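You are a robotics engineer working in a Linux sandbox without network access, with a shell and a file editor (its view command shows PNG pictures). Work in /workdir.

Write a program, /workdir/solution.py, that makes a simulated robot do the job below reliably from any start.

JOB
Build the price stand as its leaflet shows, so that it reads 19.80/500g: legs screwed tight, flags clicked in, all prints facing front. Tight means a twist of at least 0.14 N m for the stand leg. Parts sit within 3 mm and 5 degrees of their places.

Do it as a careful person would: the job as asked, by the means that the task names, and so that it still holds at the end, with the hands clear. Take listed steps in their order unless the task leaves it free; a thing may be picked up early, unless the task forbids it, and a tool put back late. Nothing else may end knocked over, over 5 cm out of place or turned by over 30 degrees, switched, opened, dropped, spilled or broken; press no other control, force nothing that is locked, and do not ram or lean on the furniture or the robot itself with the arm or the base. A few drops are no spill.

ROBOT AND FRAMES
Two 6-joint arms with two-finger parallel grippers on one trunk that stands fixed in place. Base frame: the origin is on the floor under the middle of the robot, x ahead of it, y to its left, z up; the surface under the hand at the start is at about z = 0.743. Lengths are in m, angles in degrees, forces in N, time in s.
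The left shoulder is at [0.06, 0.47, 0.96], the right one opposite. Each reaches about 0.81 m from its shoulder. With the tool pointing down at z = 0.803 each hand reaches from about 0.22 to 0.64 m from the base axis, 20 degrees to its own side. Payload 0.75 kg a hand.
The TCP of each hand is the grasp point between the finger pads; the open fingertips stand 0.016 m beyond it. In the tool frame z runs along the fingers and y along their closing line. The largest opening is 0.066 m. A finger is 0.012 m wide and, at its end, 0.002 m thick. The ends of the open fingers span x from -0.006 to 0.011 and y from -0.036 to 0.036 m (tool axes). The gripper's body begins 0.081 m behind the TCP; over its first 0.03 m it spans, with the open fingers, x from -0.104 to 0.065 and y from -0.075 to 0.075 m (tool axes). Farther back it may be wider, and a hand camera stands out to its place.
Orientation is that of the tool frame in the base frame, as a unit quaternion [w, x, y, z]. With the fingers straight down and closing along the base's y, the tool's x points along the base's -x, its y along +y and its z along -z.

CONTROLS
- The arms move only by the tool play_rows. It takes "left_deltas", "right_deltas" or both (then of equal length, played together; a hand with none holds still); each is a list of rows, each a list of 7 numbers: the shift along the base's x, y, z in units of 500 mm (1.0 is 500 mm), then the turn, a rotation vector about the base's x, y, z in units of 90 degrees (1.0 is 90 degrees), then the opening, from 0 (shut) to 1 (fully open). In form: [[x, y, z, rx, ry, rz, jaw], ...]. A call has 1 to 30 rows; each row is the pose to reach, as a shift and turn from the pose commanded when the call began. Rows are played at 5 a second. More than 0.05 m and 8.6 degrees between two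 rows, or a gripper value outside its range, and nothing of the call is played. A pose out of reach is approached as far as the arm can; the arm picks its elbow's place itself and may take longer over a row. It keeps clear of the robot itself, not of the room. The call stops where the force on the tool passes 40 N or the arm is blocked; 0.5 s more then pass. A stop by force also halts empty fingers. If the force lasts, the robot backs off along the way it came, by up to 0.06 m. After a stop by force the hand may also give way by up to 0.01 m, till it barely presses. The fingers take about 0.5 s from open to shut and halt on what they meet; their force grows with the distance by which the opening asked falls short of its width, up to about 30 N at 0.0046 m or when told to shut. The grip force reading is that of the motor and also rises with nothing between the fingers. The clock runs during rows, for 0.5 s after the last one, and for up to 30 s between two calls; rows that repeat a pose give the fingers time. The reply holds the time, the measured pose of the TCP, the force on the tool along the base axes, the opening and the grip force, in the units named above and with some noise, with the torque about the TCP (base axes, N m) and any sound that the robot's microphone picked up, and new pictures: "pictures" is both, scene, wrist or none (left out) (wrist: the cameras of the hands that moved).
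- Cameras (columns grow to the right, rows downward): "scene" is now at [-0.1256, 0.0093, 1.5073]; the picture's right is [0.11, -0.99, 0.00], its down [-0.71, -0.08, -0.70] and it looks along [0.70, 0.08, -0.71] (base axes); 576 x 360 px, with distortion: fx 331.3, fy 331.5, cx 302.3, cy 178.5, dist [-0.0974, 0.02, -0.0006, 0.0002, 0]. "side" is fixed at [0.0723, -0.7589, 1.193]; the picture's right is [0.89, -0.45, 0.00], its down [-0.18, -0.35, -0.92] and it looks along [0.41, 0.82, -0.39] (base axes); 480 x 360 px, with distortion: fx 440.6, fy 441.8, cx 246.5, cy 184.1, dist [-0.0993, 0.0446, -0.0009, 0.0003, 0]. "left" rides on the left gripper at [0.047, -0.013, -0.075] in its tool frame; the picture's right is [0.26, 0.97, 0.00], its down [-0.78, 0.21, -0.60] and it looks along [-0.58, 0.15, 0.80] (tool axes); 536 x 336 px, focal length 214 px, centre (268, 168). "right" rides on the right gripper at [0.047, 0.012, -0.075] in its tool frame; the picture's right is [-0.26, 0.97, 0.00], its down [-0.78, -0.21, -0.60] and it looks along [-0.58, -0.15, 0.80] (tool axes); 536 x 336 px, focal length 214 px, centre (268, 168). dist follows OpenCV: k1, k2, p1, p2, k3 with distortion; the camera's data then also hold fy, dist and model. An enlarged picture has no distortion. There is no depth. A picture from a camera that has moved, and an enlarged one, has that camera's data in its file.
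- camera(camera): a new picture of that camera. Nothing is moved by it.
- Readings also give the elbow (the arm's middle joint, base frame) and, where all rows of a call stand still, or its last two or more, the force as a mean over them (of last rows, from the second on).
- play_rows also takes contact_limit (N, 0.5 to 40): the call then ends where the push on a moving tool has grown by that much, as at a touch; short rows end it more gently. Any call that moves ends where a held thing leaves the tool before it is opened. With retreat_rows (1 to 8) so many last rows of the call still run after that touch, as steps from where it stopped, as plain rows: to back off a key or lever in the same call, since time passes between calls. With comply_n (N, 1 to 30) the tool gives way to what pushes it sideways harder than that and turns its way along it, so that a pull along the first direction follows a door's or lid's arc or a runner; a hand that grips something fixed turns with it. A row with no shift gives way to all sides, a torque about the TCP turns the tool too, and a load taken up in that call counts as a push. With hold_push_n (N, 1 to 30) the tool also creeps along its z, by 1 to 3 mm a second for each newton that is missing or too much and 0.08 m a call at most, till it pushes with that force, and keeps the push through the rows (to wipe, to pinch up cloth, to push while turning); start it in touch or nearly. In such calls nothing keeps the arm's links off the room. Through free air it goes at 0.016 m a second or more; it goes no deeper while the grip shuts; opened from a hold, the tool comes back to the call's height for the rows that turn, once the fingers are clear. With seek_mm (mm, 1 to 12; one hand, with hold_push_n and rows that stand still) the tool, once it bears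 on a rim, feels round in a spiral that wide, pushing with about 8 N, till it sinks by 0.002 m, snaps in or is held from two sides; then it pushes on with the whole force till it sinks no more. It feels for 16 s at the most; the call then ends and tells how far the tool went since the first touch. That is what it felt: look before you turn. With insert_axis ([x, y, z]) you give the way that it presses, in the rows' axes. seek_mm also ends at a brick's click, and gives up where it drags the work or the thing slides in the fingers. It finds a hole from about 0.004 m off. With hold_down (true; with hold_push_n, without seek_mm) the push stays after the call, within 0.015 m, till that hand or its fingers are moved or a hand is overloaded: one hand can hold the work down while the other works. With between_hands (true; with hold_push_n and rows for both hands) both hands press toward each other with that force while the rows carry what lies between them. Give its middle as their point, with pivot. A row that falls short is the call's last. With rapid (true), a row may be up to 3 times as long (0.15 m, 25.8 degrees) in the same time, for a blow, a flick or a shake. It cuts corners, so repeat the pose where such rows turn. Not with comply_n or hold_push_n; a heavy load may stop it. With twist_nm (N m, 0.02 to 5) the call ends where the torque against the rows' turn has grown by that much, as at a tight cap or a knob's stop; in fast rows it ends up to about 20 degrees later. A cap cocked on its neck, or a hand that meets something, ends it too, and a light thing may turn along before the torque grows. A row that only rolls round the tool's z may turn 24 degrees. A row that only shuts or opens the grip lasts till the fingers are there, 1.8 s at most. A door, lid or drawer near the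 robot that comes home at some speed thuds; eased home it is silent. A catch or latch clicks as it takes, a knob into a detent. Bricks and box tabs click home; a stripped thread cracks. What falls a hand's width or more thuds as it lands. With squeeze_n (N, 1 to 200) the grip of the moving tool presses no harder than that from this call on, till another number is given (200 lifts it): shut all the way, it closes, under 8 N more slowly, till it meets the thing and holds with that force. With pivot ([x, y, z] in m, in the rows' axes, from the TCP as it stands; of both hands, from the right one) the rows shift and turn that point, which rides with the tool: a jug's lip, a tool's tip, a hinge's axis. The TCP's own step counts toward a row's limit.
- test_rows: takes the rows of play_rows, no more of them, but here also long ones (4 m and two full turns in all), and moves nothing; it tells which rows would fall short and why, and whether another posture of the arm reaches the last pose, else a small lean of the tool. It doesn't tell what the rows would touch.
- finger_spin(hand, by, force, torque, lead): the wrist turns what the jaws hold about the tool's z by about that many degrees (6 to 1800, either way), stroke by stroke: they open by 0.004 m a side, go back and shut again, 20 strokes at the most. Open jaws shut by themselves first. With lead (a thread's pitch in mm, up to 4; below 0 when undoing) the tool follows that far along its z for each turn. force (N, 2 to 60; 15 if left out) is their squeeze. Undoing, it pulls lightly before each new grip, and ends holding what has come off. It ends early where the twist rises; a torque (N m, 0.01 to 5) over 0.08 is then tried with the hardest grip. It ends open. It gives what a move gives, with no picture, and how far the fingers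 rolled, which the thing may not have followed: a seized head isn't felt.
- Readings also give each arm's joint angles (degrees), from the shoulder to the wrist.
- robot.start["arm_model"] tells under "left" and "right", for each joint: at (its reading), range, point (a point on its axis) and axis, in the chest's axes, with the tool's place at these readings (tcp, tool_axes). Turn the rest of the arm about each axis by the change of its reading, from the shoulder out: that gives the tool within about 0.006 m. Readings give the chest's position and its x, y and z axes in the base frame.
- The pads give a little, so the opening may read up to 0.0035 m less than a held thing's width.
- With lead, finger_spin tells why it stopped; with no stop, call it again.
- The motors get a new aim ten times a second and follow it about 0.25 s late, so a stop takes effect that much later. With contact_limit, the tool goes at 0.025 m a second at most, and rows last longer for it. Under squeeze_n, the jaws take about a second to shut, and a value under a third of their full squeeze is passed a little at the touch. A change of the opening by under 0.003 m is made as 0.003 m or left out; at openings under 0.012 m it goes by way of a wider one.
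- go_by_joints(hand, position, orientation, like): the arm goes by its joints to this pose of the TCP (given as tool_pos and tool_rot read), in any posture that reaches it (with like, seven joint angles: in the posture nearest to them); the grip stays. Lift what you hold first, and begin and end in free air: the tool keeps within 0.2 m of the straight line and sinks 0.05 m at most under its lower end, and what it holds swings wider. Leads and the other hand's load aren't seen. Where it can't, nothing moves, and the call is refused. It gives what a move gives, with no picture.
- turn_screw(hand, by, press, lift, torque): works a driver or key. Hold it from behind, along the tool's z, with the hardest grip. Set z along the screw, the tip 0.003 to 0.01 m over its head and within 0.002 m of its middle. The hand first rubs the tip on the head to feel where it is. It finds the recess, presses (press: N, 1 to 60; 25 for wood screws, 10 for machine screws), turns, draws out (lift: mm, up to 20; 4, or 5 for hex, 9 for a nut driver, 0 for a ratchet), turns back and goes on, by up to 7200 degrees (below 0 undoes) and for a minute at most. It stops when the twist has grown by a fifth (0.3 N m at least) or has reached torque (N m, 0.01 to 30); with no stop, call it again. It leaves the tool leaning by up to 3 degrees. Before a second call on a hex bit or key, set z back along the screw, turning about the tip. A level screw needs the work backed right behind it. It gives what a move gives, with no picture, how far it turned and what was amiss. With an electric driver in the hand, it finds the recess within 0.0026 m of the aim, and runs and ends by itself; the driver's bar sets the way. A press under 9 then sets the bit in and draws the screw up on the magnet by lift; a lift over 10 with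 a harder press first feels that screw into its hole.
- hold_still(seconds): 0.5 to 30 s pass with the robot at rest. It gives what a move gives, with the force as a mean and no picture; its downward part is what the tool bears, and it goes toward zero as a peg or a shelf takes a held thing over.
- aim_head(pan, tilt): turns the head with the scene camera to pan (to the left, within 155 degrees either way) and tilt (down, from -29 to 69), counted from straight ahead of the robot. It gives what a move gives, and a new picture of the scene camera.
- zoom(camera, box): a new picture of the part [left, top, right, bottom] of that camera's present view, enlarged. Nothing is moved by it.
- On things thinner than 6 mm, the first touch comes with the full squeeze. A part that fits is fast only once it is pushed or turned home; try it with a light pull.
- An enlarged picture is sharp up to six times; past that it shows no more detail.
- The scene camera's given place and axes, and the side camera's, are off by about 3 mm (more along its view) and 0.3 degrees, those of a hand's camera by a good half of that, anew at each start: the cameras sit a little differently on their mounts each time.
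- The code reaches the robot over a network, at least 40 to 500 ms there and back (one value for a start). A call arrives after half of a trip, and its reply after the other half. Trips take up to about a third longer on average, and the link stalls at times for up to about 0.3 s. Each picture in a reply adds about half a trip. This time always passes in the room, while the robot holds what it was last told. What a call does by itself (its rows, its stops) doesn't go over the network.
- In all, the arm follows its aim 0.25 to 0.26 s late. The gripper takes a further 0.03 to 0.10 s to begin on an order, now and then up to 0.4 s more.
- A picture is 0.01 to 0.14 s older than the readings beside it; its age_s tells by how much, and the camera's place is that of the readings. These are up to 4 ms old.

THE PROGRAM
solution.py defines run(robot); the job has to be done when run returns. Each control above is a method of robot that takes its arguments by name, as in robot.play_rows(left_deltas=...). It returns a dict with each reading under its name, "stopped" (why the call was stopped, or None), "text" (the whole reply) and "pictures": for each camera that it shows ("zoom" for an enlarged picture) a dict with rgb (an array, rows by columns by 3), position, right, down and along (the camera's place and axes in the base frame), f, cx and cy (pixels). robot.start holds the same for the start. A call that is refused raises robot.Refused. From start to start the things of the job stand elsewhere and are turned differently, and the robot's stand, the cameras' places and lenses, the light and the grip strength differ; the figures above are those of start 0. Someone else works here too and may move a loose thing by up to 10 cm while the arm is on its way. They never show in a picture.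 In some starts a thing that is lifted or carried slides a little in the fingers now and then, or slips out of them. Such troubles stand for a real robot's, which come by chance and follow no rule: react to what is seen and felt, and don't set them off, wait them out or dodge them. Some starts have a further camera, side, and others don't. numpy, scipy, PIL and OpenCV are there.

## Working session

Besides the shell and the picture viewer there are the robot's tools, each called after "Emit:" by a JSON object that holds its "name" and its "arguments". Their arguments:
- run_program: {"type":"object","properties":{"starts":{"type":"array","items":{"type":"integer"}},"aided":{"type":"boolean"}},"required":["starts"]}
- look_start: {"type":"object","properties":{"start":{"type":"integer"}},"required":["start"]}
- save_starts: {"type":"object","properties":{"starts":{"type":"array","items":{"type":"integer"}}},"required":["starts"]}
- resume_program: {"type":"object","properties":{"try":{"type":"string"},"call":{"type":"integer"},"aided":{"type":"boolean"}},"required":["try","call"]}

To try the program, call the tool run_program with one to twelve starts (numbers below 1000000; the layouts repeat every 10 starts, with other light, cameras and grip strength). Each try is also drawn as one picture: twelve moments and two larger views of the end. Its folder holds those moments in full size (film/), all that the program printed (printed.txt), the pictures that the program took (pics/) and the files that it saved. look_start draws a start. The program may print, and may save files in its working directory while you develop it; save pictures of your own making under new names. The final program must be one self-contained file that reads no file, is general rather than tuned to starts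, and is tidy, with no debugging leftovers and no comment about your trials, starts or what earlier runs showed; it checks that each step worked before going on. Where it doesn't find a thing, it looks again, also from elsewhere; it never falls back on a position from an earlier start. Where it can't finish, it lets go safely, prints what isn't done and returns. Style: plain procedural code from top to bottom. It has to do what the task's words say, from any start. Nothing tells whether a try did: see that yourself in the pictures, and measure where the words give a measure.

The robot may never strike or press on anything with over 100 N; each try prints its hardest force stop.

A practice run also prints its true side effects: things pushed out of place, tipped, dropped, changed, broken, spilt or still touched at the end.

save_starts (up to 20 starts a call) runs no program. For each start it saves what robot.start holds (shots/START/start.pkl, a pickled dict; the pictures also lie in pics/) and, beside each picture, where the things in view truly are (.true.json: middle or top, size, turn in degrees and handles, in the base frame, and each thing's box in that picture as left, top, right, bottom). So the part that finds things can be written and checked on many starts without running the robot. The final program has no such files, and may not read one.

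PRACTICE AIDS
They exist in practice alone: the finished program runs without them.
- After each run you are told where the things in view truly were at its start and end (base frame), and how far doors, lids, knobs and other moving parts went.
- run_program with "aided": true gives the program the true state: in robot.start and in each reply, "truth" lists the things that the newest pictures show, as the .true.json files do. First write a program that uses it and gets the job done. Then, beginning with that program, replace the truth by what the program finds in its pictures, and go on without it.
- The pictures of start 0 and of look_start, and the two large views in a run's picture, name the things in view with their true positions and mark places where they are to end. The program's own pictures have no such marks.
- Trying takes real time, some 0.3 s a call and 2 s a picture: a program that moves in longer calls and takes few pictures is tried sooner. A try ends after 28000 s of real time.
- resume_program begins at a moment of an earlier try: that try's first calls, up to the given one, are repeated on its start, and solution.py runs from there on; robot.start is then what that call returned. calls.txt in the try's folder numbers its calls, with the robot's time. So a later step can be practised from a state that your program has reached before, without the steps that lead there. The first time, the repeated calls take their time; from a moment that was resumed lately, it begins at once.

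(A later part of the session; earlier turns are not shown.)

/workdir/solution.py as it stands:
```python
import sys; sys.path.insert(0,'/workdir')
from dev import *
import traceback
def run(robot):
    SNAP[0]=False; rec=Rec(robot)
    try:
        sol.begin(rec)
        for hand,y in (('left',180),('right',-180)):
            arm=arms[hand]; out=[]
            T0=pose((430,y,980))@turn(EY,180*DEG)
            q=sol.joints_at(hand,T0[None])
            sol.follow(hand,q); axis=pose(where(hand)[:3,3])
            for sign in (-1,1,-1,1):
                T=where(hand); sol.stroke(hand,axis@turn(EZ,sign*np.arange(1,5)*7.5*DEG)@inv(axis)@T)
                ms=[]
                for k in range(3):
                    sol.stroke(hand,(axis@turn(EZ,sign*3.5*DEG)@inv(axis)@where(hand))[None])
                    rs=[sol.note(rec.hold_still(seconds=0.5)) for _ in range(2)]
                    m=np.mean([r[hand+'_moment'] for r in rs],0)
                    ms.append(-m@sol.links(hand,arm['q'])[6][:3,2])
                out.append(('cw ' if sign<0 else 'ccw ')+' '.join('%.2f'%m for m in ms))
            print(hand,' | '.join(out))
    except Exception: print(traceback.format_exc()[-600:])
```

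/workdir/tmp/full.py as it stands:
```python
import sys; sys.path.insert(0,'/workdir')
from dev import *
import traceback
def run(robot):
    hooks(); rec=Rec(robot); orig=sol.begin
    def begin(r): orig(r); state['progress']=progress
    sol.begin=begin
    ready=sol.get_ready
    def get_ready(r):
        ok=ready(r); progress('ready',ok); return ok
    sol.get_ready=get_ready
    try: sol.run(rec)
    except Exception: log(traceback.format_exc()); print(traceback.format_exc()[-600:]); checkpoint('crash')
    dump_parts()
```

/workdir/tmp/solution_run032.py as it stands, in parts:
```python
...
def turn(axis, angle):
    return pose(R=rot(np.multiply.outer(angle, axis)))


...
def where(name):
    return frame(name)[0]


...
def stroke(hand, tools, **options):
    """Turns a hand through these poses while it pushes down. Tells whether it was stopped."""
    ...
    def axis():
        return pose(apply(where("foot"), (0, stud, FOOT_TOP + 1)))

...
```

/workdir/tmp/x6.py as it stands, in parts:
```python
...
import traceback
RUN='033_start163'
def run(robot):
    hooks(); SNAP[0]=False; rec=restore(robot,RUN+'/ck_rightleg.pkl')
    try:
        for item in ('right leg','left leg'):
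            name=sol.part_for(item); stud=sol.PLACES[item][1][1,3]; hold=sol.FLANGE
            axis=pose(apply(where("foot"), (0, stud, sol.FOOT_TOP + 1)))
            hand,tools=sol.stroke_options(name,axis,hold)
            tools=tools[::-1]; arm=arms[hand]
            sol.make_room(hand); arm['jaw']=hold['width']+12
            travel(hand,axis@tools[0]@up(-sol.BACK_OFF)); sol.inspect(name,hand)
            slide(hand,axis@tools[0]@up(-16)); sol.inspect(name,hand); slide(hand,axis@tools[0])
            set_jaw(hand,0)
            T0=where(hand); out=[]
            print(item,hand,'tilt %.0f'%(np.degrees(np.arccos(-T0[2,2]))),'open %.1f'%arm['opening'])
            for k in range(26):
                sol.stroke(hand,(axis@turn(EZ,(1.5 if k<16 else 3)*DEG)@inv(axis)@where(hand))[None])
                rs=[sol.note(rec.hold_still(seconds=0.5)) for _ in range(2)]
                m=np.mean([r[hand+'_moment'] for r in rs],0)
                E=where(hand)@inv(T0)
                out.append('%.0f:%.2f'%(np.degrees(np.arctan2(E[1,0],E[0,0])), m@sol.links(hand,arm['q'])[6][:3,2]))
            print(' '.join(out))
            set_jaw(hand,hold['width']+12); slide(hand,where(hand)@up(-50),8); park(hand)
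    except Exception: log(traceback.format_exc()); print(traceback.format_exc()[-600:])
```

Emit:
{"name": "run_program", "arguments": {"starts": [161,162,163,164,165,166,169,178], "aided": true}}

```text
start 161: the program ran to its end; ended at 108 s after 84 calls; force stops 0; side effects: none; picture: runs/035_start161/film.png
truly, at the start (base frame, m): tile rail middle [0.535, -0.01, 0.768], turned -90.0 degrees; yuan tile middle [0.414, -0.189, 0.779], turned 123.0 degrees; number one tile middle [0.659, 0.212, 0.748], turned -84.0 degrees; number nine tile middle [0.527, -0.188, 0.779], turned -118.0 degrees; point tile middle [0.571, -0.235, 0.78], turned -90.0 degrees; number eight tile middle [0.471, 0.266, 0.771], turned -22.0 degrees; number zero tile middle [0.308, -0.139, 0.779], turned -67.0 degrees; weight tile middle [0.455, 0.215, 0.78], turned -90.0 degrees; red name card middle [0.595, -0.01, 0.814], turned -90.0 degrees; stand leg middle [0.359, 0.123, 0.762], turned -84.0 degrees; stand leg middle [0.369, -0.157, 0.762], turned -70.0 degrees; orange star flag middle [0.33, 0.05, 0.832], turned -90.0 degrees; green round flag middle [0.33, -0.07, 0.831], turned -90.0 degrees; number three tile middle [0.397, 0.215, 0.78], turned -90.0 degrees; stand foot middle [0.43, -0.01, 0.763], turned -90.0 degrees; number five tile middle [0.339, -0.235, 0.78], turned -90.0 degrees
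truly, at the end (base frame, m): tile rail middle [0.535, -0.01, 0.768], turned -90.0 degrees; yuan tile middle [0.414, -0.189, 0.779], turned 123.0 degrees; number one tile middle [0.659, 0.212, 0.748], turned -84.0 degrees; number nine tile middle [0.527, -0.188, 0.779], turned -118.0 degrees; point tile middle [0.571, -0.235, 0.78], turned -90.0 degrees; number eight tile middle [0.471, 0.266, 0.771], turned -22.0 degrees; number zero tile middle [0.308, -0.139, 0.779], turned -67.0 degrees; weight tile middle [0.455, 0.215, 0.78], turned -90.0 degrees; red name card middle [0.595, -0.01, 0.814], turned -90.0 degrees; stand leg middle [0.359, 0.123, 0.762], turned -84.0 degrees; stand leg middle [0.369, -0.157, 0.762], turned -70.0 degrees; orange star flag middle [0.33, 0.05, 0.832], turned -90.0 degrees; green round flag middle [0.33, -0.07, 0.831], turned -90.0 degrees; number three tile middle [0.397, 0.215, 0.78], turned -90.0 degrees; number five tile middle [0.339, -0.235, 0.78], turned -90.0 degrees; number seven tile middle [0.571, 0.215, 0.78], turned -90.0 degrees
left cw 0.02 0.02 0.01 | ccw -0.05 -0.03 -0.04 | cw 0.01 0.01 0.01 | ccw -0.00 -0.05 0.02
right cw 0.01 0.02 0.05 | ccw -0.02 -0.01 -0.04 | cw 0.02 0.03 0.04 | ccw -0.03 -0.03 -0.03

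start 162: the program ran to its end; ended at 95 s after 84 calls; force stops 0; side effects: none; picture: runs/035_start162/film.png
truly, at the start (base frame, m): tile rail middle [0.535, 0.04, 0.768], turned -90.0 degrees; yuan tile middle [0.403, -0.245, 0.771], turned 63.0 degrees; number one tile middle [0.583, 0.203, 0.779], turned -119.0 degrees; number nine tile middle [0.417, -0.125, 0.779], turned -19.0 degrees; point tile middle [0.571, -0.185, 0.78], turned -90.0 degrees; number eight tile middle [0.279, -0.034, 0.768], turned 90.0 degrees; number zero tile middle [0.473, -0.24, 0.771], turned -164.0 degrees; weight tile middle [0.455, 0.265, 0.78], turned -90.0 degrees; red name card middle [0.595, 0.04, 0.814], turned -90.0 degrees; stand leg middle [0.329, 0.177, 0.762], turned -153.0 degrees; stand leg middle [0.344, -0.126, 0.762], turned -84.0 degrees; orange star flag middle [0.33, 0.1, 0.832], turned -90.0 degrees; green round flag middle [0.33, -0.02, 0.831], turned -90.0 degrees; number five tile middle [0.339, -0.185, 0.78], turned -90.0 degrees; clear divider middle [0.39, -0.31, 0.79], turned 0.0 degrees; clear divider middle [0.39, -0.348, 0.79], turned 0.0 degrees
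truly, at the end (base frame, m): tile rail middle [0.535, 0.04, 0.768], turned -90.0 degrees; yuan tile middle [0.403, -0.245, 0.771], turned 63.0 degrees; number one tile middle [0.583, 0.203, 0.779], turned -119.0 degrees; number nine tile middle [0.417, -0.125, 0.779], turned -19.0 degrees; point tile middle [0.571, -0.185, 0.78], turned -90.0 degrees; number eight tile middle [0.279, -0.034, 0.768], turned 90.0 degrees; number zero tile middle [0.473, -0.24, 0.771], turned -164.0 degrees; weight tile middle [0.455, 0.265, 0.78], turned -90.0 degrees; red name card middle [0.595, 0.04, 0.814], turned -90.0 degrees; stand leg middle [0.329, 0.177, 0.762], turned -153.0 degrees; stand leg middle [0.344, -0.126, 0.762], turned -84.0 degrees; orange star flag middle [0.33, 0.1, 0.832], turned -90.0 degrees; green round flag middle [0.33, -0.02, 0.831], turned -90.0 degrees; number three tile middle [0.397, 0.265, 0.78], turned -90.0 degrees; number five tile middle [0.339, -0.185, 0.78], turned -90.0 degrees; clear divider middle [0.39, -0.31, 0.79], turned 0.0 degrees
left cw 0.00 0.02 0.01 | ccw -0.03 -0.02 -0.02 | cw 0.00 0.02 0.03 | ccw -0.03 -0.04 -0.00
right cw 0.02 0.04 0.03 | ccw -0.02 -0.02 -0.03 | cw 0.02 0.07 0.01 | ccw -0.02 -0.03 -0.03

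start 163: the program ran to its end; ended at 95 s after 84 calls; force stops 0; side effects: none; picture: runs/035_start163/film.png
truly, at the start (base frame, m): tile rail middle [0.535, -0.01, 0.768], turned -90.0 degrees; yuan tile middle [0.529, -0.32, 0.764], turned 161.0 degrees; number one tile middle [0.36, 0.278, 0.771], turned -127.0 degrees; number nine tile middle [0.303, -0.171, 0.779], turned 91.0 degrees; point tile middle [0.571, -0.235, 0.78], turned -90.0 degrees; number eight tile middle [0.251, 0.133, 0.745], turned 91.0 degrees; number zero tile middle [0.657, -0.208, 0.748], turned -79.0 degrees; weight tile middle [0.455, 0.215, 0.78], turned -90.0 degrees; red name card middle [0.595, -0.01, 0.814], turned -90.0 degrees; stand leg middle [0.355, 0.145, 0.782], turned -90.0 degrees; stand leg middle [0.355, -0.165, 0.782], turned -90.0 degrees; orange star flag middle [0.33, 0.05, 0.832], turned -90.0 degrees; green round flag middle [0.33, -0.07, 0.831], turned -90.0 degrees; number five tile middle [0.339, -0.235, 0.78], turned -90.0 degrees; number three tile middle [0.397, 0.215, 0.78], turned -90.0 degrees; clear divider middle [0.39, -0.36, 0.79], turned 0.0 degrees
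truly, at the end (base frame, m): tile rail middle [0.535, -0.01, 0.768], turned -90.0 degrees; yuan tile middle [0.529, -0.32, 0.764], turned 161.0 degrees; number one tile middle [0.36, 0.278, 0.771], turned -127.0 degrees; number nine tile middle [0.303, -0.171, 0.779], turned 91.0 degrees; point tile middle [0.571, -0.235, 0.78], turned -90.0 degrees; number eight tile middle [0.251, 0.133, 0.745], turned 91.0 degrees; number zero tile middle [0.657, -0.208, 0.748], turned -79.0 degrees; weight tile middle [0.455, 0.215, 0.78], turned -90.0 degrees; red name card middle [0.595, -0.01, 0.814], turned -90.0 degrees; stand leg middle [0.355, 0.145, 0.782], turned -90.0 degrees; stand leg middle [0.355, -0.165, 0.782], turned -90.0 degrees; orange star flag middle [0.33, 0.05, 0.832], turned -90.0 degrees; green round flag middle [0.33, -0.07, 0.831], turned -90.0 degrees; number three tile middle [0.397, 0.215, 0.78], turned -90.0 degrees; number five tile middle [0.339, -0.235, 0.78], turned -90.0 degrees; number seven tile middle [0.571, 0.215, 0.78], turned -90.0 degrees
left cw 0.02 0.04 0.02 | ccw -0.03 -0.03 -0.04 | cw 0.02 0.06 0.05 | ccw -0.02 -0.02 -0.00
right cw 0.02 -0.01 0.01 | ccw -0.01 0.01 -0.03 | cw 0.02 0.01 0.02 | ccw -0.04 -0.06 -0.04

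start 164: the program ran to its end; ended at 119 s after 84 calls; force stops 0; side effects: none; picture: runs/035_start164/film.png
truly, at the start (base frame, m): tile rail middle [0.535, 0.09, 0.768], turned -90.0 degrees; yuan tile middle [0.446, -0.072, 0.779], turned 141.0 degrees; number one tile middle [0.486, 0.245, 0.779], turned 69.0 degrees; number nine tile middle [0.603, -0.225, 0.761], turned -165.0 degrees; point tile middle [0.571, -0.135, 0.78], turned -90.0 degrees; number eight tile middle [0.371, 0.37, 0.771], turned -50.0 degrees; number zero tile middle [0.376, -0.051, 0.779], turned -173.0 degrees; weight tile middle [0.455, 0.315, 0.78], turned -90.0 degrees; red name card middle [0.595, 0.09, 0.814], turned -90.0 degrees; stand leg middle [0.355, 0.245, 0.782], turned -90.0 degrees; stand leg middle [0.373, -0.084, 0.763], turned -20.0 degrees; orange star flag middle [0.33, 0.15, 0.832], turned -90.0 degrees; green round flag middle [0.33, 0.03, 0.831], turned -90.0 degrees; number three tile middle [0.397, 0.315, 0.78], turned -90.0 degrees; stand foot middle [0.43, 0.09, 0.763], turned -90.0 degrees; number five tile middle [0.339, -0.135, 0.78], turned -90.0 degrees
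truly, at the end (base frame, m): tile rail middle [0.535, 0.09, 0.768], turned -90.0 degrees; yuan tile middle [0.446, -0.072, 0.779], turned 141.0 degrees; number one tile middle [0.486, 0.245, 0.779], turned 69.0 degrees; number nine tile middle [0.603, -0.225, 0.761], turned -165.0 degrees; point tile middle [0.571, -0.135, 0.78], turned -90.0 degrees; number eight tile middle [0.371, 0.37, 0.771], turned -50.0 degrees; number zero tile middle [0.376, -0.051, 0.779], turned -173.0 degrees; weight tile middle [0.455, 0.315, 0.78], turned -90.0 degrees; red name card middle [0.595, 0.09, 0.814], turned -90.0 degrees; stand leg middle [0.355, 0.245, 0.782], turned -90.0 degrees; stand leg middle [0.373, -0.084, 0.763], turned -20.0 degrees; orange star flag middle [0.33, 0.15, 0.832], turned -90.0 degrees; green round flag middle [0.33, 0.03, 0.831], turned -90.0 degrees; clear divider middle [0.39, -0.26, 0.79], turned 0.0 degrees; clear divider middle [0.39, -0.298, 0.79], turned 0.0 degrees; number five tile middle [0.339, -0.135, 0.78], turned -90.0 degrees
left cw 0.01 -0.01 0.06 | ccw -0.01 -0.07 -0.01 | cw 0.03 0.02 0.05 | ccw -0.01 -0.04 -0.05
right cw 0.00 0.02 0.00 | ccw -0.04 -0.02 -0.01 | cw 0.02 0.01 0.01 | ccw -0.02 -0.05 -0.03

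start 165: the program ran to its end; ended at 108 s after 84 calls; force stops 0; side effects: none; picture: runs/035_start165/film.png
truly, at the start (base frame, m): tile rail middle [0.535, -0.11, 0.768], turned -90.0 degrees; yuan tile middle [0.504, -0.387, 0.771], turned -22.0 degrees; number one tile middle [0.578, 0.021, 0.779], turned 71.0 degrees; number nine tile middle [0.4, -0.419, 0.76], turned 14.0 degrees; point tile middle [0.571, -0.335, 0.78], turned -90.0 degrees; number eight tile middle [0.434, 0.053, 0.779], turned -72.0 degrees; number zero tile middle [0.431, -0.256, 0.779], turned 119.0 degrees; weight tile middle [0.455, 0.115, 0.78], turned -90.0 degrees; red name card middle [0.595, -0.11, 0.814], turned -90.0 degrees; stand leg middle [0.353, 0.032, 0.762], turned 161.0 degrees; stand leg middle [0.355, -0.265, 0.782], turned -90.0 degrees; orange star flag middle [0.33, -0.05, 0.832], turned -90.0 degrees; green round flag middle [0.33, -0.17, 0.831], turned -90.0 degrees; number three tile middle [0.397, 0.115, 0.78], turned -90.0 degrees; stand foot middle [0.43, -0.11, 0.763], turned -90.0 degrees; parts board middle [0.455, -0.11, 0.756], turned -90.0 degrees
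truly, at the end (base frame, m): tile rail middle [0.535, -0.11, 0.768], turned -90.0 degrees; yuan tile middle [0.504, -0.387, 0.771], turned -22.0 degrees; number one tile middle [0.578, 0.021, 0.779], turned 71.0 degrees; number nine tile middle [0.4, -0.419, 0.76], turned 14.0 degrees; point tile middle [0.571, -0.335, 0.78], turned -90.0 degrees; number eight tile middle [0.434, 0.053, 0.779], turned -72.0 degrees; number zero tile middle [0.431, -0.256, 0.779], turned 119.0 degrees; weight tile middle [0.455, 0.115, 0.78], turned -90.0 degrees; red name card middle [0.595, -0.11, 0.814], turned -90.0 degrees; stand leg middle [0.353, 0.032, 0.762], turned 161.0 degrees; stand leg middle [0.355, -0.265, 0.782], turned -90.0 degrees; orange star flag middle [0.33, -0.05, 0.832], turned -90.0 degrees; green round flag middle [0.33, -0.17, 0.831], turned -90.0 degrees; number three tile middle [0.397, 0.115, 0.78], turned -90.0 degrees; stand foot middle [0.43, -0.11, 0.763], turned -90.0 degrees; parts board middle [0.455, -0.11, 0.756], turned -90.0 degrees
left cw 0.02 0.02 -0.00 | ccw -0.02 0.02 -0.02 | cw 0.02 0.05 0.06 | ccw -0.01 -0.01 -0.03
right cw 0.01 0.02 0.03 | ccw -0.03 -0.05 -0.05 | cw 0.02 0.04 0.03 | ccw -0.04 -0.01 -0.01

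start 166: the program ran to its end; ended at 107 s after 84 calls; force stops 0; side effects: none; picture: runs/035_start166/film.png
truly, at the start (base frame, m): tile rail middle [0.535, -0.01, 0.768], turned -90.0 degrees; yuan tile middle [0.311, -0.184, 0.779], turned 46.0 degrees; number one tile middle [0.604, 0.117, 0.779], turned -179.0 degrees; number nine tile middle [0.328, -0.117, 0.779], turned -4.0 degrees; point tile middle [0.571, -0.235, 0.78], turned -90.0 degrees; number eight tile middle [0.298, 0.256, 0.771], turned 52.0 degrees; number zero tile middle [0.631, -0.329, 0.745], turned 5.0 degrees; weight tile middle [0.455, 0.215, 0.78], turned -90.0 degrees; red name card middle [0.595, -0.01, 0.814], turned -90.0 degrees; stand leg middle [0.366, 0.143, 0.762], turned -135.0 degrees; stand leg middle [0.355, -0.165, 0.782], turned -90.0 degrees; orange star flag middle [0.33, 0.05, 0.832], turned -90.0 degrees; green round flag middle [0.33, -0.07, 0.831], turned -90.0 degrees; number three tile middle [0.397, 0.215, 0.78], turned -90.0 degrees; stand foot middle [0.43, -0.01, 0.763], turned -90.0 degrees; number five tile middle [0.339, -0.235, 0.78], turned -90.0 degrees
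truly, at the end (base frame, m): tile rail middle [0.535, -0.01, 0.768], turned -90.0 degrees; yuan tile middle [0.311, -0.184, 0.779], turned 46.0 degrees; number one tile middle [0.604, 0.117, 0.779], turned -179.0 degrees; number nine tile middle [0.328, -0.117, 0.779], turned -4.0 degrees; point tile middle [0.571, -0.235, 0.78], turned -90.0 degrees; number eight tile middle [0.298, 0.256, 0.771], turned 52.0 degrees; number zero tile middle [0.631, -0.329, 0.745], turned 5.0 degrees; weight tile middle [0.455, 0.215, 0.78], turned -90.0 degrees; red name card middle [0.595, -0.01, 0.814], turned -90.0 degrees; stand leg middle [0.366, 0.143, 0.762], turned -135.0 degrees; stand leg middle [0.355, -0.165, 0.782], turned -90.0 degrees; orange star flag middle [0.33, 0.05, 0.832], turned -90.0 degrees; green round flag middle [0.33, -0.07, 0.831], turned -90.0 degrees; number three tile middle [0.397, 0.215, 0.78], turned -90.0 degrees; number five tile middle [0.339, -0.235, 0.78], turned -90.0 degrees; number seven tile middle [0.571, 0.215, 0.78], turned -90.0 degrees
left cw 0.02 0.03 0.02 | ccw -0.02 -0.03 -0.03 | cw 0.04 0.02 0.03 | ccw -0.03 -0.01 -0.02
right cw 0.02 0.03 -0.00 | ccw -0.02 -0.03 -0.02 | cw 0.04 0.01 0.03 | ccw -0.02 -0.02 -0.00

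start 169: the program ran to its end; ended at 96 s after 84 calls; force stops 0; side effects: none; picture: runs/035_start169/film.png
truly, at the start (base frame, m): tile rail middle [0.535, 0.09, 0.768], turned -90.0 degrees; yuan tile middle [0.307, -0.115, 0.779], turned 69.0 degrees; number one tile middle [0.455, 0.262, 0.779], turned 42.0 degrees; number nine tile middle [0.298, -0.036, 0.779], turned 128.0 degrees; point tile middle [0.571, -0.135, 0.78], turned -90.0 degrees; number eight tile middle [0.535, 0.269, 0.779], turned 121.0 degrees; number zero tile middle [0.302, -0.159, 0.779], turned -99.0 degrees; weight tile middle [0.455, 0.315, 0.78], turned -90.0 degrees; red name card middle [0.595, 0.09, 0.814], turned -90.0 degrees; stand leg middle [0.354, 0.252, 0.762], turned -87.0 degrees; stand leg middle [0.378, -0.076, 0.764], turned 22.0 degrees; orange star flag middle [0.33, 0.15, 0.832], turned -90.0 degrees; green round flag middle [0.33, 0.03, 0.831], turned -90.0 degrees; number five tile middle [0.339, -0.135, 0.78], turned -90.0 degrees; clear divider middle [0.39, -0.26, 0.79], turned 0.0 degrees; stand foot middle [0.43, 0.09, 0.763], turned -90.0 degrees
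truly, at the end (base frame, m): tile rail middle [0.535, 0.09, 0.768], turned -90.0 degrees; yuan tile middle [0.307, -0.115, 0.779], turned 69.0 degrees; number one tile middle [0.455, 0.262, 0.779], turned 42.0 degrees; number nine tile middle [0.298, -0.036, 0.779], turned 128.0 degrees; point tile middle [0.571, -0.135, 0.78], turned -90.0 degrees; number eight tile middle [0.535, 0.269, 0.779], turned 121.0 degrees; number zero tile middle [0.302, -0.159, 0.779], turned -99.0 degrees; weight tile middle [0.455, 0.315, 0.78], turned -90.0 degrees; red name card middle [0.595, 0.09, 0.814], turned -90.0 degrees; stand leg middle [0.354, 0.252, 0.762], turned -87.0 degrees; stand leg middle [0.378, -0.076, 0.764], turned 22.0 degrees; orange star flag middle [0.33, 0.15, 0.832], turned -90.0 degrees; green round flag middle [0.33, 0.03, 0.831], turned -90.0 degrees; clear divider middle [0.39, -0.26, 0.79], turned 0.0 degrees; number five tile middle [0.339, -0.135, 0.78], turned -90.0 degrees; clear divider middle [0.39, -0.298, 0.79], turned 0.0 degrees
left cw 0.03 0.03 0.01 | ccw -0.02 -0.03 -0.03 | cw 0.04 0.03 0.01 | ccw -0.01 0.00 0.01
right cw -0.01 0.00 -0.01 | ccw 0.00 -0.02 -0.02 | cw 0.02 0.01 0.02 | ccw -0.03 -0.03 -0.00

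start 178: the program ran to its end; ended at 128 s after 84 calls; force stops 0; side effects: none; picture: runs/035_start178/film.png
truly, at the start (base frame, m): tile rail middle [0.582, 0.061, 0.768], turned 91.0 degrees; yuan tile middle [0.491, -0.185, 0.771], turned 48.0 degrees; number one tile middle [0.607, 0.268, 0.779], turned 5.0 degrees; number nine tile middle [0.417, 0.006, 0.779], turned 101.0 degrees; point tile middle [0.621, -0.135, 0.78], turned -90.0 degrees; number eight tile middle [0.348, 0.299, 0.779], turned 85.0 degrees; number zero tile middle [0.566, -0.208, 0.757], turned -120.0 degrees; weight tile middle [0.505, 0.315, 0.78], turned -90.0 degrees; red name card middle [0.645, 0.09, 0.814], turned -90.0 degrees; stand leg middle [0.404, 0.262, 0.762], turned -72.0 degrees; stand leg middle [0.405, -0.065, 0.782], turned -90.0 degrees; orange star flag middle [0.38, 0.15, 0.832], turned -90.0 degrees; green round flag middle [0.38, 0.03, 0.831], turned -90.0 degrees; number five tile middle [0.389, -0.135, 0.78], turned -90.0 degrees; clear divider middle [0.44, -0.26, 0.79], turned 0.0 degrees; stand foot middle [0.48, 0.09, 0.763], turned -90.0 degrees
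truly, at the end (base frame, m): tile rail middle [0.582, 0.061, 0.768], turned 91.0 degrees; yuan tile middle [0.491, -0.185, 0.771], turned 48.0 degrees; number one tile middle [0.607, 0.268, 0.779], turned 5.0 degrees; number nine tile middle [0.417, 0.006, 0.779], turned 101.0 degrees; point tile middle [0.621, -0.135, 0.78], turned -90.0 degrees; number eight tile middle [0.348, 0.299, 0.779], turned 85.0 degrees; number zero tile middle [0.566, -0.208, 0.757], turned -120.0 degrees; weight tile middle [0.505, 0.315, 0.78], turned -90.0 degrees; red name card middle [0.645, 0.09, 0.814], turned -90.0 degrees; stand leg middle [0.404, 0.262, 0.762], turned -72.0 degrees; stand leg middle [0.405, -0.065, 0.782], turned -90.0 degrees; orange star flag middle [0.38, 0.15, 0.832], turned -90.0 degrees; green round flag middle [0.38, 0.03, 0.831], turned -90.0 degrees; clear divider middle [0.44, -0.26, 0.79], turned 0.0 degrees; number five tile middle [0.389, -0.135, 0.78], turned -90.0 degrees; clear divider middle [0.44, -0.298, 0.79], turned 0.0 degrees
left cw 0.02 0.00 0.01 | ccw -0.03 -0.03 -0.01 | cw 0.02 0.03 0.04 | ccw -0.03 -0.01 -0.02
right cw -0.00 0.03 0.01 | ccw -0.02 -0.02 -0.05 | cw 0.02 0.02 0.03 | ccw -0.03 -0.02 -0.06
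```

```bash
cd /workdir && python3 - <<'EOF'
s=open('tmp/x6.py').read()
s=s.replace("RUN='033_start163'","RUN='033_start178'")
s=s.replace("""            for k in range(26):
                sol.stroke(hand,(axis@turn(EZ,(1.5 if k<16 else 3)*DEG)@inv(axis)@where(hand))[None])""",
"""            for k in range(1,21):
                sol.stroke(hand,(axis@turn(EZ,(k if k<10 else 3*k-18)*DEG)@tools[0])[None])""")
s=s.replace("tools=tools[::-1]; arm","tools=tools[::-1][6:]; sol.SCREW_PUSH=8.0; arm")
open('tmp/x6.py','w').write(s)
EOF
cp tmp/x6.py solution.py
```

```text
(no output)
```

Emit:
{"name": "resume_program", "arguments": {"try": "033_start178", "call": 403}}

```text
start 178: the program ran to its end; ended at 1127 s after 142 calls; force stops 0; side effects: none; picture: runs/036_start178/film.png
truly, at the start (base frame, m): tile rail middle [0.582, 0.061, 0.768], turned 91.0 degrees; yuan tile middle [0.491, -0.185, 0.771], turned 48.0 degrees; number one tile middle [0.607, 0.268, 0.779], turned 5.0 degrees; number nine tile middle [0.417, 0.006, 0.779], turned 101.0 degrees; point tile middle [0.621, -0.135, 0.78], turned -90.0 degrees; number eight tile middle [0.348, 0.299, 0.779], turned 85.0 degrees; number zero tile middle [0.566, -0.208, 0.757], turned -120.0 degrees; weight tile middle [0.505, 0.315, 0.78], turned -90.0 degrees; red name card middle [0.645, 0.09, 0.814], turned -90.0 degrees; stand leg middle [0.404, 0.262, 0.762], turned -72.0 degrees; stand leg middle [0.405, -0.065, 0.782], turned -90.0 degrees; orange star flag middle [0.38, 0.15, 0.832], turned -90.0 degrees; green round flag middle [0.38, 0.03, 0.831], turned -90.0 degrees; number five tile middle [0.389, -0.135, 0.78], turned -90.0 degrees; clear divider middle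 [0.44, -0.26, 0.79], turned 0.0 degrees; stand foot middle [0.48, 0.09, 0.763], turned -90.0 degrees
truly, at the end (base frame, m): tile rail middle [0.583, 0.061, 0.768], turned 91.0 degrees; yuan tile middle [0.491, -0.185, 0.771], turned 48.0 degrees; number one tile middle [0.608, 0.268, 0.779], turned 5.0 degrees; number nine tile middle [0.418, 0.006, 0.779], turned 101.0 degrees; point tile middle [0.622, -0.135, 0.78], turned -90.0 degrees; number eight tile middle [0.349, 0.299, 0.779], turned 85.0 degrees; number zero tile middle [0.566, -0.208, 0.757], turned -120.0 degrees; weight tile middle [0.506, 0.315, 0.78], turned -90.0 degrees; red name card middle [0.646, 0.09, 0.814], turned -90.0 degrees; stand leg middle [0.482, 0.171, 0.795], turned 179.0 degrees; stand leg middle [0.478, 0.011, 0.795], turned -93.0 degrees; orange star flag middle [0.381, 0.15, 0.832], turned -90.0 degrees; green round flag middle [0.381, 0.03, 0.831], turned -90.0 degrees; purple price tag middle [0.385, -0.45, 0.768], turned -90.0 degrees; clear divider middle [0.44, -0.374, 0.79], turned 0.0 degrees; clear divider middle [0.44, -0.336, 0.79], turned 0.0 degrees
right leg left tilt 14 open 26.9
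0:0.04 1:0.07 2:0.14 3:0.10 5:-0.06 6:-0.01 7:-0.03 8:-0.05 9:-0.05 12:-0.03 16:-0.14 18:-0.00 20:0.16 22:0.24 26:0.22 29:0.17 32:0.09 35:0.10 39:0.06 42:0.02
left leg left tilt 0 open 25.5
1:-0.05 2:-0.05 2:-0.01 3:0.09 4:0.11 4:0.22 4:0.32 5:0.28 7:0.23 9:0.28 13:0.26 16:0.22 19:0.22 22:0.16 25:0.18 29:0.11 32:0.07 35:0.00 38:0.10 41:0.06
```

```bash
cd /workdir && cp tmp/full.py solution.py && for s in 161 162 163 164 165 166 169 178; do echo "== $s"; grep -E "^# .*(lose|survey|put_back|set_aside|clear_way)|FAILED|TEXT.*(left the|slid|slip|thud|force on)" runs/033_start$s/log.txt | cut -c1-130 | grep -v -- "->" | head -14; done
```

```text
== 161
# 14 t=13 survey
== 162
# 14 t=12 survey
== 163
# 14 t=12 survey
== 164
# 14 t=14 survey
== 165
# 14 t=13 survey
# 349 t=645 set_aside tile30 3 [[[ 28.1   1.  -48.    0.    0.   -0.8] [ 22. 153.  48.]] [[  37.6    1.  -117.     0.     0.    -0
== 166
# 14 t=13 survey
   TEXT 274 stopped in row 6 (right hand): the held thing left the tool; the commanded pose is now the measured one
== 169
# 14 t=12 survey
== 178
# 14 t=16 survey
# 403 t=904 set_aside tile30 3 [[[ 25.2  -0.1 -48.    0.    0.    1.3] [ 22. 153.  48.]] [[  34.7   -0.1 -117.     0.     0.     1
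```

```bash
cd /workdir && awk '/^# 258 /,/CHECKPOINT rail/' runs/033_start166/log.txt | cut -c1-170 | head -70; sed -n 150,338p src/p6.py
```

```text
# 258 wind -> 0.32 cpu 3
PROGRESS right leg True 514.2
   part card board [140.4  -0.3   0.8  -0.   -0.   -0.1]  
   part star board [-124.8   60.1   16.3    0.    -0.1    0. ]  
   part round board [-124.7  -60.1   16.5    0.    -0.2    0. ]  
   part rail board [80.6 -0.2 -0.3  0.  -0.3  0.1]  
   part foot board [-24.6   0.    0.    0.    0.   -0.1]  
   part tile16 board [ 116.  -225.1   29.     0.     0.1   -0.1]  point
   part tile44 board [  0.  225.2  29.    0.2  -0.2   0.2]  weight
   part tile30 0 board [116.2 225.2  29.1  -0.    0.1   0.3]  seven
   part tile30 1 board [-57.9 225.3  29.1   0.2  -0.6   0.3]  three
   part tile30 2 board [-127.  -107.1   27.7    0.1    0.    86.3]  nine
   part tile30 3 board [-143.5 -174.6   27.7   -1.6    0.1  136.5]  yuan
   part tile30 4 board [149.7 127.1  27.7  -0.3   0.   91.7]  one
   part tile30 5 board [-156.9  266.6   19.6   -0.1   -0.2  141.2]  eight
   part tile30 6 board [-115.9 -225.2   29.     0.    -0.6   -0.2]  five
   part tile30 7 board [ 176.  -319.7   -6.2  -73.1   67.2   72.8]  yuan
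   part leg 0 foot [  -0.1  -80.    13.1    0.1   -0.1 -150. ]  
   part leg 1 foot [  -0.1   80.2   12.3    0.2   -0.2 -120. ]  
CHECKPOINT right leg 258
# 258 t=514 fit rail
## 258 t=514 plan rail [-24.6   0.   62.    0.    0.   -0.1]
## 258 plan -> {hand=right tool=[  76.8   -6.6   34.6 -126.2 -119.6  -41.5] width=38 cost=4.10 target=[-24.6   0.   62.    0.    0.   -0.1] final=True} cpu 0
## 258 t=514 grip rail {hand=right tool=[  76.8   -6.6   34.6 -126.2 -119.6  -41.5] width=38 cost=4.10 target=[-24.6   0.   62.    0.    0.   -0.1] final=True} <function 
  move 259 right 5 miss [-0.6  0.6  0.1] open 47.3  trim [0. 0. 0.] 
  look 261 scene board 0.99 *card 0.97
  look 262 scene board 0.97 foot 0.99 card 0.86 star 0.94 round 0.93 leg_0 0.85 leg_1 0.89 tile44 0.88 tile30_0 0.77 tile30_1 1.00 *rail 0.96
  look 263 right board 0.93 foot 0.59 card 1.00 leg_1 1.00 tile16 0.87 *rail 0.91
  move 264 right 5 miss [0.4 0.5 1.4] open 47.3  trim [ 0.3 -0.3  0.1] 
  look 265 scene board 0.99 foot 0.99 card 0.88 star 0.94 round 0.93 leg_0 0.91 leg_1 0.86 tile44 0.90 tile30_0 0.80 tile30_1 0.98 *rail 0.96
  look 266 right board 0.99 foot 0.94 card 1.00 *rail 0.81
  move 267 right 3 miss [0.6 0.6 3.6] open 47.3  trim [-0.4 -0.5 -0.4] 
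  look 268 scene board 0.98 foot 0.99 card 0.88 star 0.94 round 0.92 leg_0 0.84 leg_1 0.89 tile44 0.84 tile30_0 0.80 tile30_1 0.98 *rail 0.96
  look 269 right board 0.99 foot 0.97 card 1.00 *rail 0.86
  move 270 right 1 miss [-0.4 -0.8  0.6] open 47.3  trim [-0.9 -0.7 -1.8] 
  look 271 scene board 0.98 foot 0.99 card 0.88 star 0.95 round 0.92 leg_0 0.81 leg_1 0.88 tile44 0.84 tile30_0 0.82 tile30_1 0.98 *rail 0.97
  look 272 right board 1.00 foot 0.95 card 0.52 *rail 0.74
## 273 grip -> True cpu 1
   TEXT 274 stopped in row 6 (right hand): the held thing left the tool; the commanded pose is now the measured one
  move 274 right 6 miss [-0.  -0.1 -1.8] open 0.0 [ 87.8  -0.5  33.7  -0.  -16.7  -5.7] inhand [ -4.1   0.   34.7 116.4 116.4  20.5] trim [-0.9 -0.7 -1.8] STOPPED
## 274 t=533 lose rail
## 274 t=533 survey
  move 276 right 15 miss [-0.  -0.3 -0.7] open 0.0  trim [0. 0. 0.] 
  look 279 scene board 0.89 *card 0.98
  look 280 scene board 0.96 foot 0.99 card 0.66 star 0.92 round 0.96 leg_0 0.83 leg_1 0.76 tile44 0.83 tile30_0 0.85 tile30_1 0.88 tile30_6 0.82 tile16 0.87
### 281 t=538 adopt {kind=rail rest=lying mark=1.87}
## 281 survey -> None cpu 1
## 281 t=538 plan rail [-24.6  -0.   62.    0.    0.   -0.1]
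## 281 plan -> {hand=right tool=[  78.    -6.2   35.  -128.9 -117.4  -41.6] width=38 cost=4.10 target=[-24.6  -0.   62.    0.    0.   -0.1] final=True} cpu 0
## 281 t=538 grip rail {hand=right tool=[  78.    -6.2   35.  -128.9 -117.4  -41.6] width=38 cost=4.10 target=[-24.6  -0.   62.    0.    0.   -0.1] final=True} <function 
  move 282 right 15 miss [-1.4  1.8  2.1] open 46.9  trim [0. 0. 0.] 
  look 284 scene board 0.98 foot 0.99 card 0.84 star 0.93 round 0.94 leg_0 0.78 leg_1 0.88 tile44 0.78 tile30_0 0.78 tile30_1 0.98 *rail 0.96
  look 285 right board 0.98 foot 0.91 card 1.00 leg_1 1.00 tile16 0.90 *rail 0.94
  move 286 right 6 miss [-1.  -0.6  0. ] open 46.9  trim [ 0.8 -1.1 -1.3] 
  look 287 scene board 0.98 foot 1.00 card 0.84 star 0.94 round 0.93 leg_0 0.85 leg_1 0.85 tile44 0.84 tile30_0 0.76 tile30_1 0.96 *rail 0.96
  look 288 right board 0.99 foot 0.95 card 1.00 *rail 0.95
  move 289 right 3 miss [-0.5  0.5  0.7] open 46.9  trim [ 0.8  0.  -0.4] 
  look 290 scene board 0.99 foot 1.00 card 0.85 star 0.96 round 0.95 leg_0 0.79 leg_1 0.83 tile44 0.86 tile30_0 0.77 tile30_1 0.98 *rail 0.97
  look 291 right board 1.00 foot 0.97 card 1.00 *rail 0.85
## 292 grip -> True cpu 1
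  move 293 right 6 miss [-1.2 -1.5 -6.4] open 39.4 [ 90.5  -2.3  29.   -0.7 -17.4  -8.1] inhand [ -6.1   0.   35.1 116.4 116.4  20.5] trim [ 0.8  0.  -0.4] 
  look 294 scene board 0.99 foot 0.99 card 0.84 star 0.94 round 0.94 leg_0 0.87 leg_1 0.85 tile44 0.83 tile30_0 0.87 tile30_1 0.97 *rail 0.97
  look 295 right board 0.99 foot 0.95 card 1.00 *rail 0.88
## 295 t=558 plan rail [-24.6  -0.   62.    0.    0.   -0.1]
## 295 plan -> {hand=right tool=[  79.3   -7.1   62.2 -129.1 -118.   -41.2] width=38 cost=3.19 target=[-24.6  -0.   62.    0.    0.   -0.1] final=True} cpu 0
## 295 t=558 put rail foot [ 0.  0. 62.  0.  0.  0.] 13.00
  move 296 right 6 miss [-3.2 -0.9 -0.8] open 38.3 [-28.1  -1.2  94.   -0.4   0.3  -0.1] inhand [ -6.5  -4.4  37.7 123.  118.2  30.2] trim [0. 0. 0.] 
  look 298 scene board 0.88 foot 0.99 card 0.94 star 0.92 round 0.96 leg_0 0.94 leg_1 0.89 *rail 0.97
  look 299 right board 0.97 foot 1.00 card 1.00 star 0.86 tile30_3 0.95 tile30_6 0.83 *rail 0.81
  move 300 right 4 miss [-0.2 -2.1 -2.1] open 38.3 [-22.9  -1.7  76.2  -0.1   0.1  -0.2] inhand [ -6.7  -2.9  40.  120.7 117.8  26.4] trim [2.1 0.4 0.2] 
def holds(name):
    """Tells whether a part is still between the fingers, and gives it up for lost if not."""
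    opening = arms[parent_of(name)]["opening"]
    if opening < max(parts[name]["width"] - 6, 1.5):
        lose(name)
    return name in parts


def shut_on(name, hand, width, grasp, square):
    """Shuts the fingers. A part that they meet swings from the grasp's angle to the square one."""
    arm, shift = arms[hand], (inv(where(hand)) @ where(name) @ grasp)[:3, 3] * (1, 0, 1)
    set_jaw(hand, 0)
    if not max(width - 4.5, 1.5) < arm["opening"] < width + 6:
        set_jaw(hand, width + 2 * FINGER_GAP + 4)
        lose(name)
        return False
    part = parts[name]
    part.update({"width": width, "came from": (parent_of(name), nodes[name]["T"], part["seated"])})
    put_part(name, part["kind"], where(hand) @ pose(shift) @ inv(square),
             LOOSE * (1.5, 0.6, 1.5, 2, 4, 2), hand, where(hand) @ pose(FINGERTIP))
    arm.update(held=name, aim=None)
    return True


def grip(name, step, still_right=lambda: True):
    """Brings a hand's fingers round a part, looking on the way, and shuts them on it."""
    hand, arm, start = step["hand"], arms[step["hand"]], where(name)
    grasp, square = inv(start) @ step["tool"], inv(start) @ step["square"]

    def tool(back):
        return where(name) @ grasp @ up(-back)

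    def still_good():
        if not inspect(name, hand):
            lose(name)
        if not known(name) or not still_right() or angle(inv(start) @ where(name)) > 1:
            return False
        way, balls = joints_at(hand, tool(np.array([0, 8, 16, 30]))), tool_balls(hand, arm["jaw"])
        return (joint_room(way).min() > -3 * DEG
                and clearance(hand, way, balls, obstacles([name]), False).min() > -1.5)

    def move_to(back):
        return advance(hand, tool(back)) and still_good()

    def correct(back, tolerance):
        return miss_of(hand, tool(back)) < tolerance or move_to(back)

    parts[name]["failed grasps"].append((hand, step["tool"]))
    make_room(hand)
    arm["jaw"] = min(step["width"] + 2 * FINGER_GAP, FULL_OPENING)
    if not travel(hand, tool(BACK_OFF)) or not all_in_place():
        return False
    if (still_good() and correct(BACK_OFF, 4.5) and move_to(16) and correct(16, 4.5)
            and move_to(0) and correct(0, 1.4)
            and shut_on(name, hand, step["width"], grasp, square)):
        return True
    slide(hand, where(hand) @ up((inv(where(hand)) @ step["tool"])[2, 3] - BACK_OFF), 8)
    return False


def take(name, step, still_right):
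    """Grips a part and lifts it; a part that does not come is let go again."""
    hand = step["hand"]
    if not grip(name, step, still_right):
        return False
    start = where(hand)
    slide(hand, up(LIFT) @ start)
    if not holds(name):
        return False
    if where(hand)[2, 3] < start[2, 3] + LIFT / 2:
        slide(hand, start, free=False)
        let_go(name, *parts[name]["came from"])
        return False
    parts[name]["failed grasps"] = []
    inspect(name, hand)
    return True


def best_alike(name, goal):
    """Of the poses that are as good as the goal, the one that suits the holding hand best."""
    hand, options = parent_of(name), alike(parts[name]["kind"], goal)
    widths, leeway = np.outer((parts[name]["width"], HELD_LEEWAY), np.ones(len(options)))
    costs = stance_costs(hand, options @ inv(nodes[name]["T"]), widths, leeway, obstacles([name]))
    return options[costs.argmin()]


def guard_rail(hand):
    """Holds shut fingers just over the end tile on a hand's own side, so that the rail cannot tip
    off its legs when the other hand pushes on its far end."""
    tile, angles = part_for("yuan" if hand == "left" else "weight"), np.arange(-60, 61, 10) * DEG
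    leans = pose(R=rot([(x, y, 0) for x in angles for y in angles]))[:, None]
    ways = (leans @ turn(EY, np.pi) @ turn(EZ, np.arange(0, 360, 30) * DEG)).reshape(-1, 4, 4)
    spot = pose((POCKET_X, 100 * SIDE[hand], RAIL_TOP - POCKET_DEPTH + 56 + GUARD_GAP))
    ways = spot @ up(5 * np.abs(ways[:, 2, 0])) @ ways @ pose(-FINGERTIP)
    shut, leeway = np.outer((-2 * FINGER_GAP, 0), np.ones(len(ways)))
    costs = stance_costs(hand, where("rail") @ ways, shut, leeway, obstacles([tile]))
    way, arms[hand]["jaw"] = ways[costs.argmin()], 0.0
    if np.isfinite(costs.min()) and travel(hand, where("rail") @ way @ up(-BACK_OFF)):
        for back in (16, 0):
            look(hand + " camera", round_about(apply(where("rail"), spot[:3, 3]), 70), 4)
            slide(hand, where("rail") @ way @ up(-back))


def put(name, parent, place, depth):
    """Lowers the held part into its place, which lies so deep under a rim, and lets it go."""
    hand, end = parent_of(name), shape_of(name)["corners"][::2]
    parts[name]["failed places"].append(where(parent) @ place)
    place = inv(where(parent)) @ best_alike(name, where(parent) @ place)

    def tool(height):
        return where(parent) @ up(height) @ place @ inv(nodes[name]["T"])

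    def offset():
        return (apply(inv(where(parent)) @ where(name), end) - apply(place, end)).mean(0)

    def watch():
        """Looks how the part lies in the fingers and over its place. False if it is gone."""
        if name not in parts or not holds(name):
            return False
        loosen(name, LOOSE * (0.2, 0, 0.2, 0, 0.4, 0), where(hand) @ pose(FINGERTIP))
        spot = apply(where(parent) @ up(depth) @ place, end)
        points = np.vstack([round_about(spot.mean(0), 35), spot, corners(name)])
        for camera in ("scene", hand + " camera"):
            look(camera, points, 5, name)
        return True

    def lower(height, reach):
        """Goes down to a height over the place, and feels round if something bears the part."""
        slide(hand, tool(height), 3, free=False)
        if depth and holds(name) and offset()[2] > max(height + 3.5, 3.5):
            turns, radii = np.arange(18) * np.pi / 4, np.r_[np.linspace(0.5, reach, 16), 1, 0]
            ring = pose(np.c_[radii * np.cos(turns), radii * np.sin(turns), 0 * radii])
            postures = trimmed(hand, ring @ tool(offset()[2] - 5))
            if joint_room(postures).min() > -4 * DEG:
                follow(hand, postures, free=False)
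            if parent != "board":
                loosen("foot", 0.5 * SLIDING)
        return name in parts and holds(name) and offset()[2] < max(height + 4, 4)

    make_room(hand)
    arrived = travel(hand, tool(depth + 20))
    if not holds(name) or not arrived or not all_in_place() or not watch():
        return False
    if parent == "rail" and SIDE[hand] * place[1, 3] > HOLE_Y - 5 and not arms[OTHER[hand]]["held"]:
        guard_rail(OTHER[hand])
    for attempt in range(6 if depth else 2):
        for k in range(3):
            if not slide(hand, tool(depth + 3), 5, hop=5 * (k + attempt > 0)) or not watch():
                return False
            if np.hypot(*offset()[:2]) < (0.9 if depth else 3):
                break
        stages = (depth - 7, -3) if depth else (-2,)
        down = all(lower(height, 2 + attempt / 3) for height in stages)
        if not watch():
            slide(hand, where(hand) @ up(-BACK_OFF), 8)
            return False
        if down and offset()[2] < 4:
            parts[name]["failed places"] = []
            let_go(name, parent, place, depth > 0)
            return True
    slide(hand, tool(depth + 20))
    return False


def let_go(name, parent, place, seated):
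    """Stops pushing, opens the fingers and backs off; then looks whether the part has stayed."""
    hand, arm = parent_of(name), arms[parent_of(name)]
    send({hand: [command_for(hand, stance(hand))]})
    pin_down(name, parent, place, seated)
    if parent != "board":
        loosen("foot", 0.3 * SLIDING)
    arm["held"] = None
    set_jaw(hand, parts[name]["width"] + 2 * FINGER_GAP + 12 * (name == "card"))
    slide(hand, where(hand) @ up(-BACK_OFF), 8)
    if not inspect(name, hand):
        lose(name)


def put_back(name):
    """For want of a better place, puts a part where it came from, or else down right below."""
    hand, (parent, place, seated) = parent_of(name), parts[name]["came from"]
    end = heel(parts[name]["kind"], where(parent) @ place)[:3, 3]
    depth = max(terrain(end[None], [parent])[0] - end[2], 6) if seated else 0
    for _ in range(3):
        if held(name) and state["search"]:
            survey()
        if held(name):
            put(name, parent, place, depth)
    if held(name):
```

```bash
cd /workdir && for f in runs/02[0-8]_*/log.txt runs/033_*/log.txt; do grep -n -B0 -A3 "held thing left" $f | grep -E "TEXT|lose" | sed "s|^|$(echo $f | cut -d/ -f2) |" | cut -c1-120; done; echo; echo "lose events:"; for f in runs/02[7-8]_*/log.txt runs/033_*/log.txt; do echo "$(echo $f | cut -d/ -f2): $(grep -E '^#+ [0-9]+ t=[0-9]+ lose' $f | awk '{print $2,$5,$6}' | tr '\n' ';')"; done
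```

```text
020_start100 395:   TEXT 367 stopped in row 3 (right hand): the held thing left the tool; the commanded pose is now the 
020_start100 396-### 369 t=612 lose tile30 5
024_start116 867:   TEXT 658 stopped in row 11 (right hand): the held thing left the tool; the commanded pose is now the
024_start116 870-### 658 t=996 lose tile30 7
026_start131 113:   TEXT 95 stopped in row 6 (left hand): the held thing left the tool; the commanded pose is now the me
026_start131 116-### 95 t=152 lose leg 0
026_start131 281:   TEXT 255 stopped in row 10 (right hand): the held thing left the tool; the commanded pose is now the
026_start131 283-## 255 t=481 lose leg 1
026_start133 746:   TEXT 586 stopped in row 7 (left hand): the held thing left the tool; the commanded pose is now the m
026_start133 748-## 586 t=839 lose tile30 7
027_start148 63:   TEXT 53 stopped in row 6 (left hand): the held thing left the tool; the commanded pose is now the mea
027_start148 65-## 53 t=85 lose leg 0
033_start166 272:   TEXT 274 stopped in row 6 (right hand): the held thing left the tool; the commanded pose is now the 
033_start166 274-## 274 t=533 lose rail

lose events:
027_start137: 
027_start139: 
027_start140: 
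027_start141: 
027_start142: 
027_start143: 
027_start146: 
027_start148: 53 leg 0;
028_start144: 
028_start145: 
028_start149: 
028_start150: 
028_start153: 
028_start156: 322 tile30 7;
028_start158: 
028_start168: 1028 rail ;1076 rail ;
033_start161: 
033_start162: 594 tile30 0;
033_start163: 
033_start164: 
033_start165: 
033_start166: 274 rail ;
033_start169: 
033_start178: 
```

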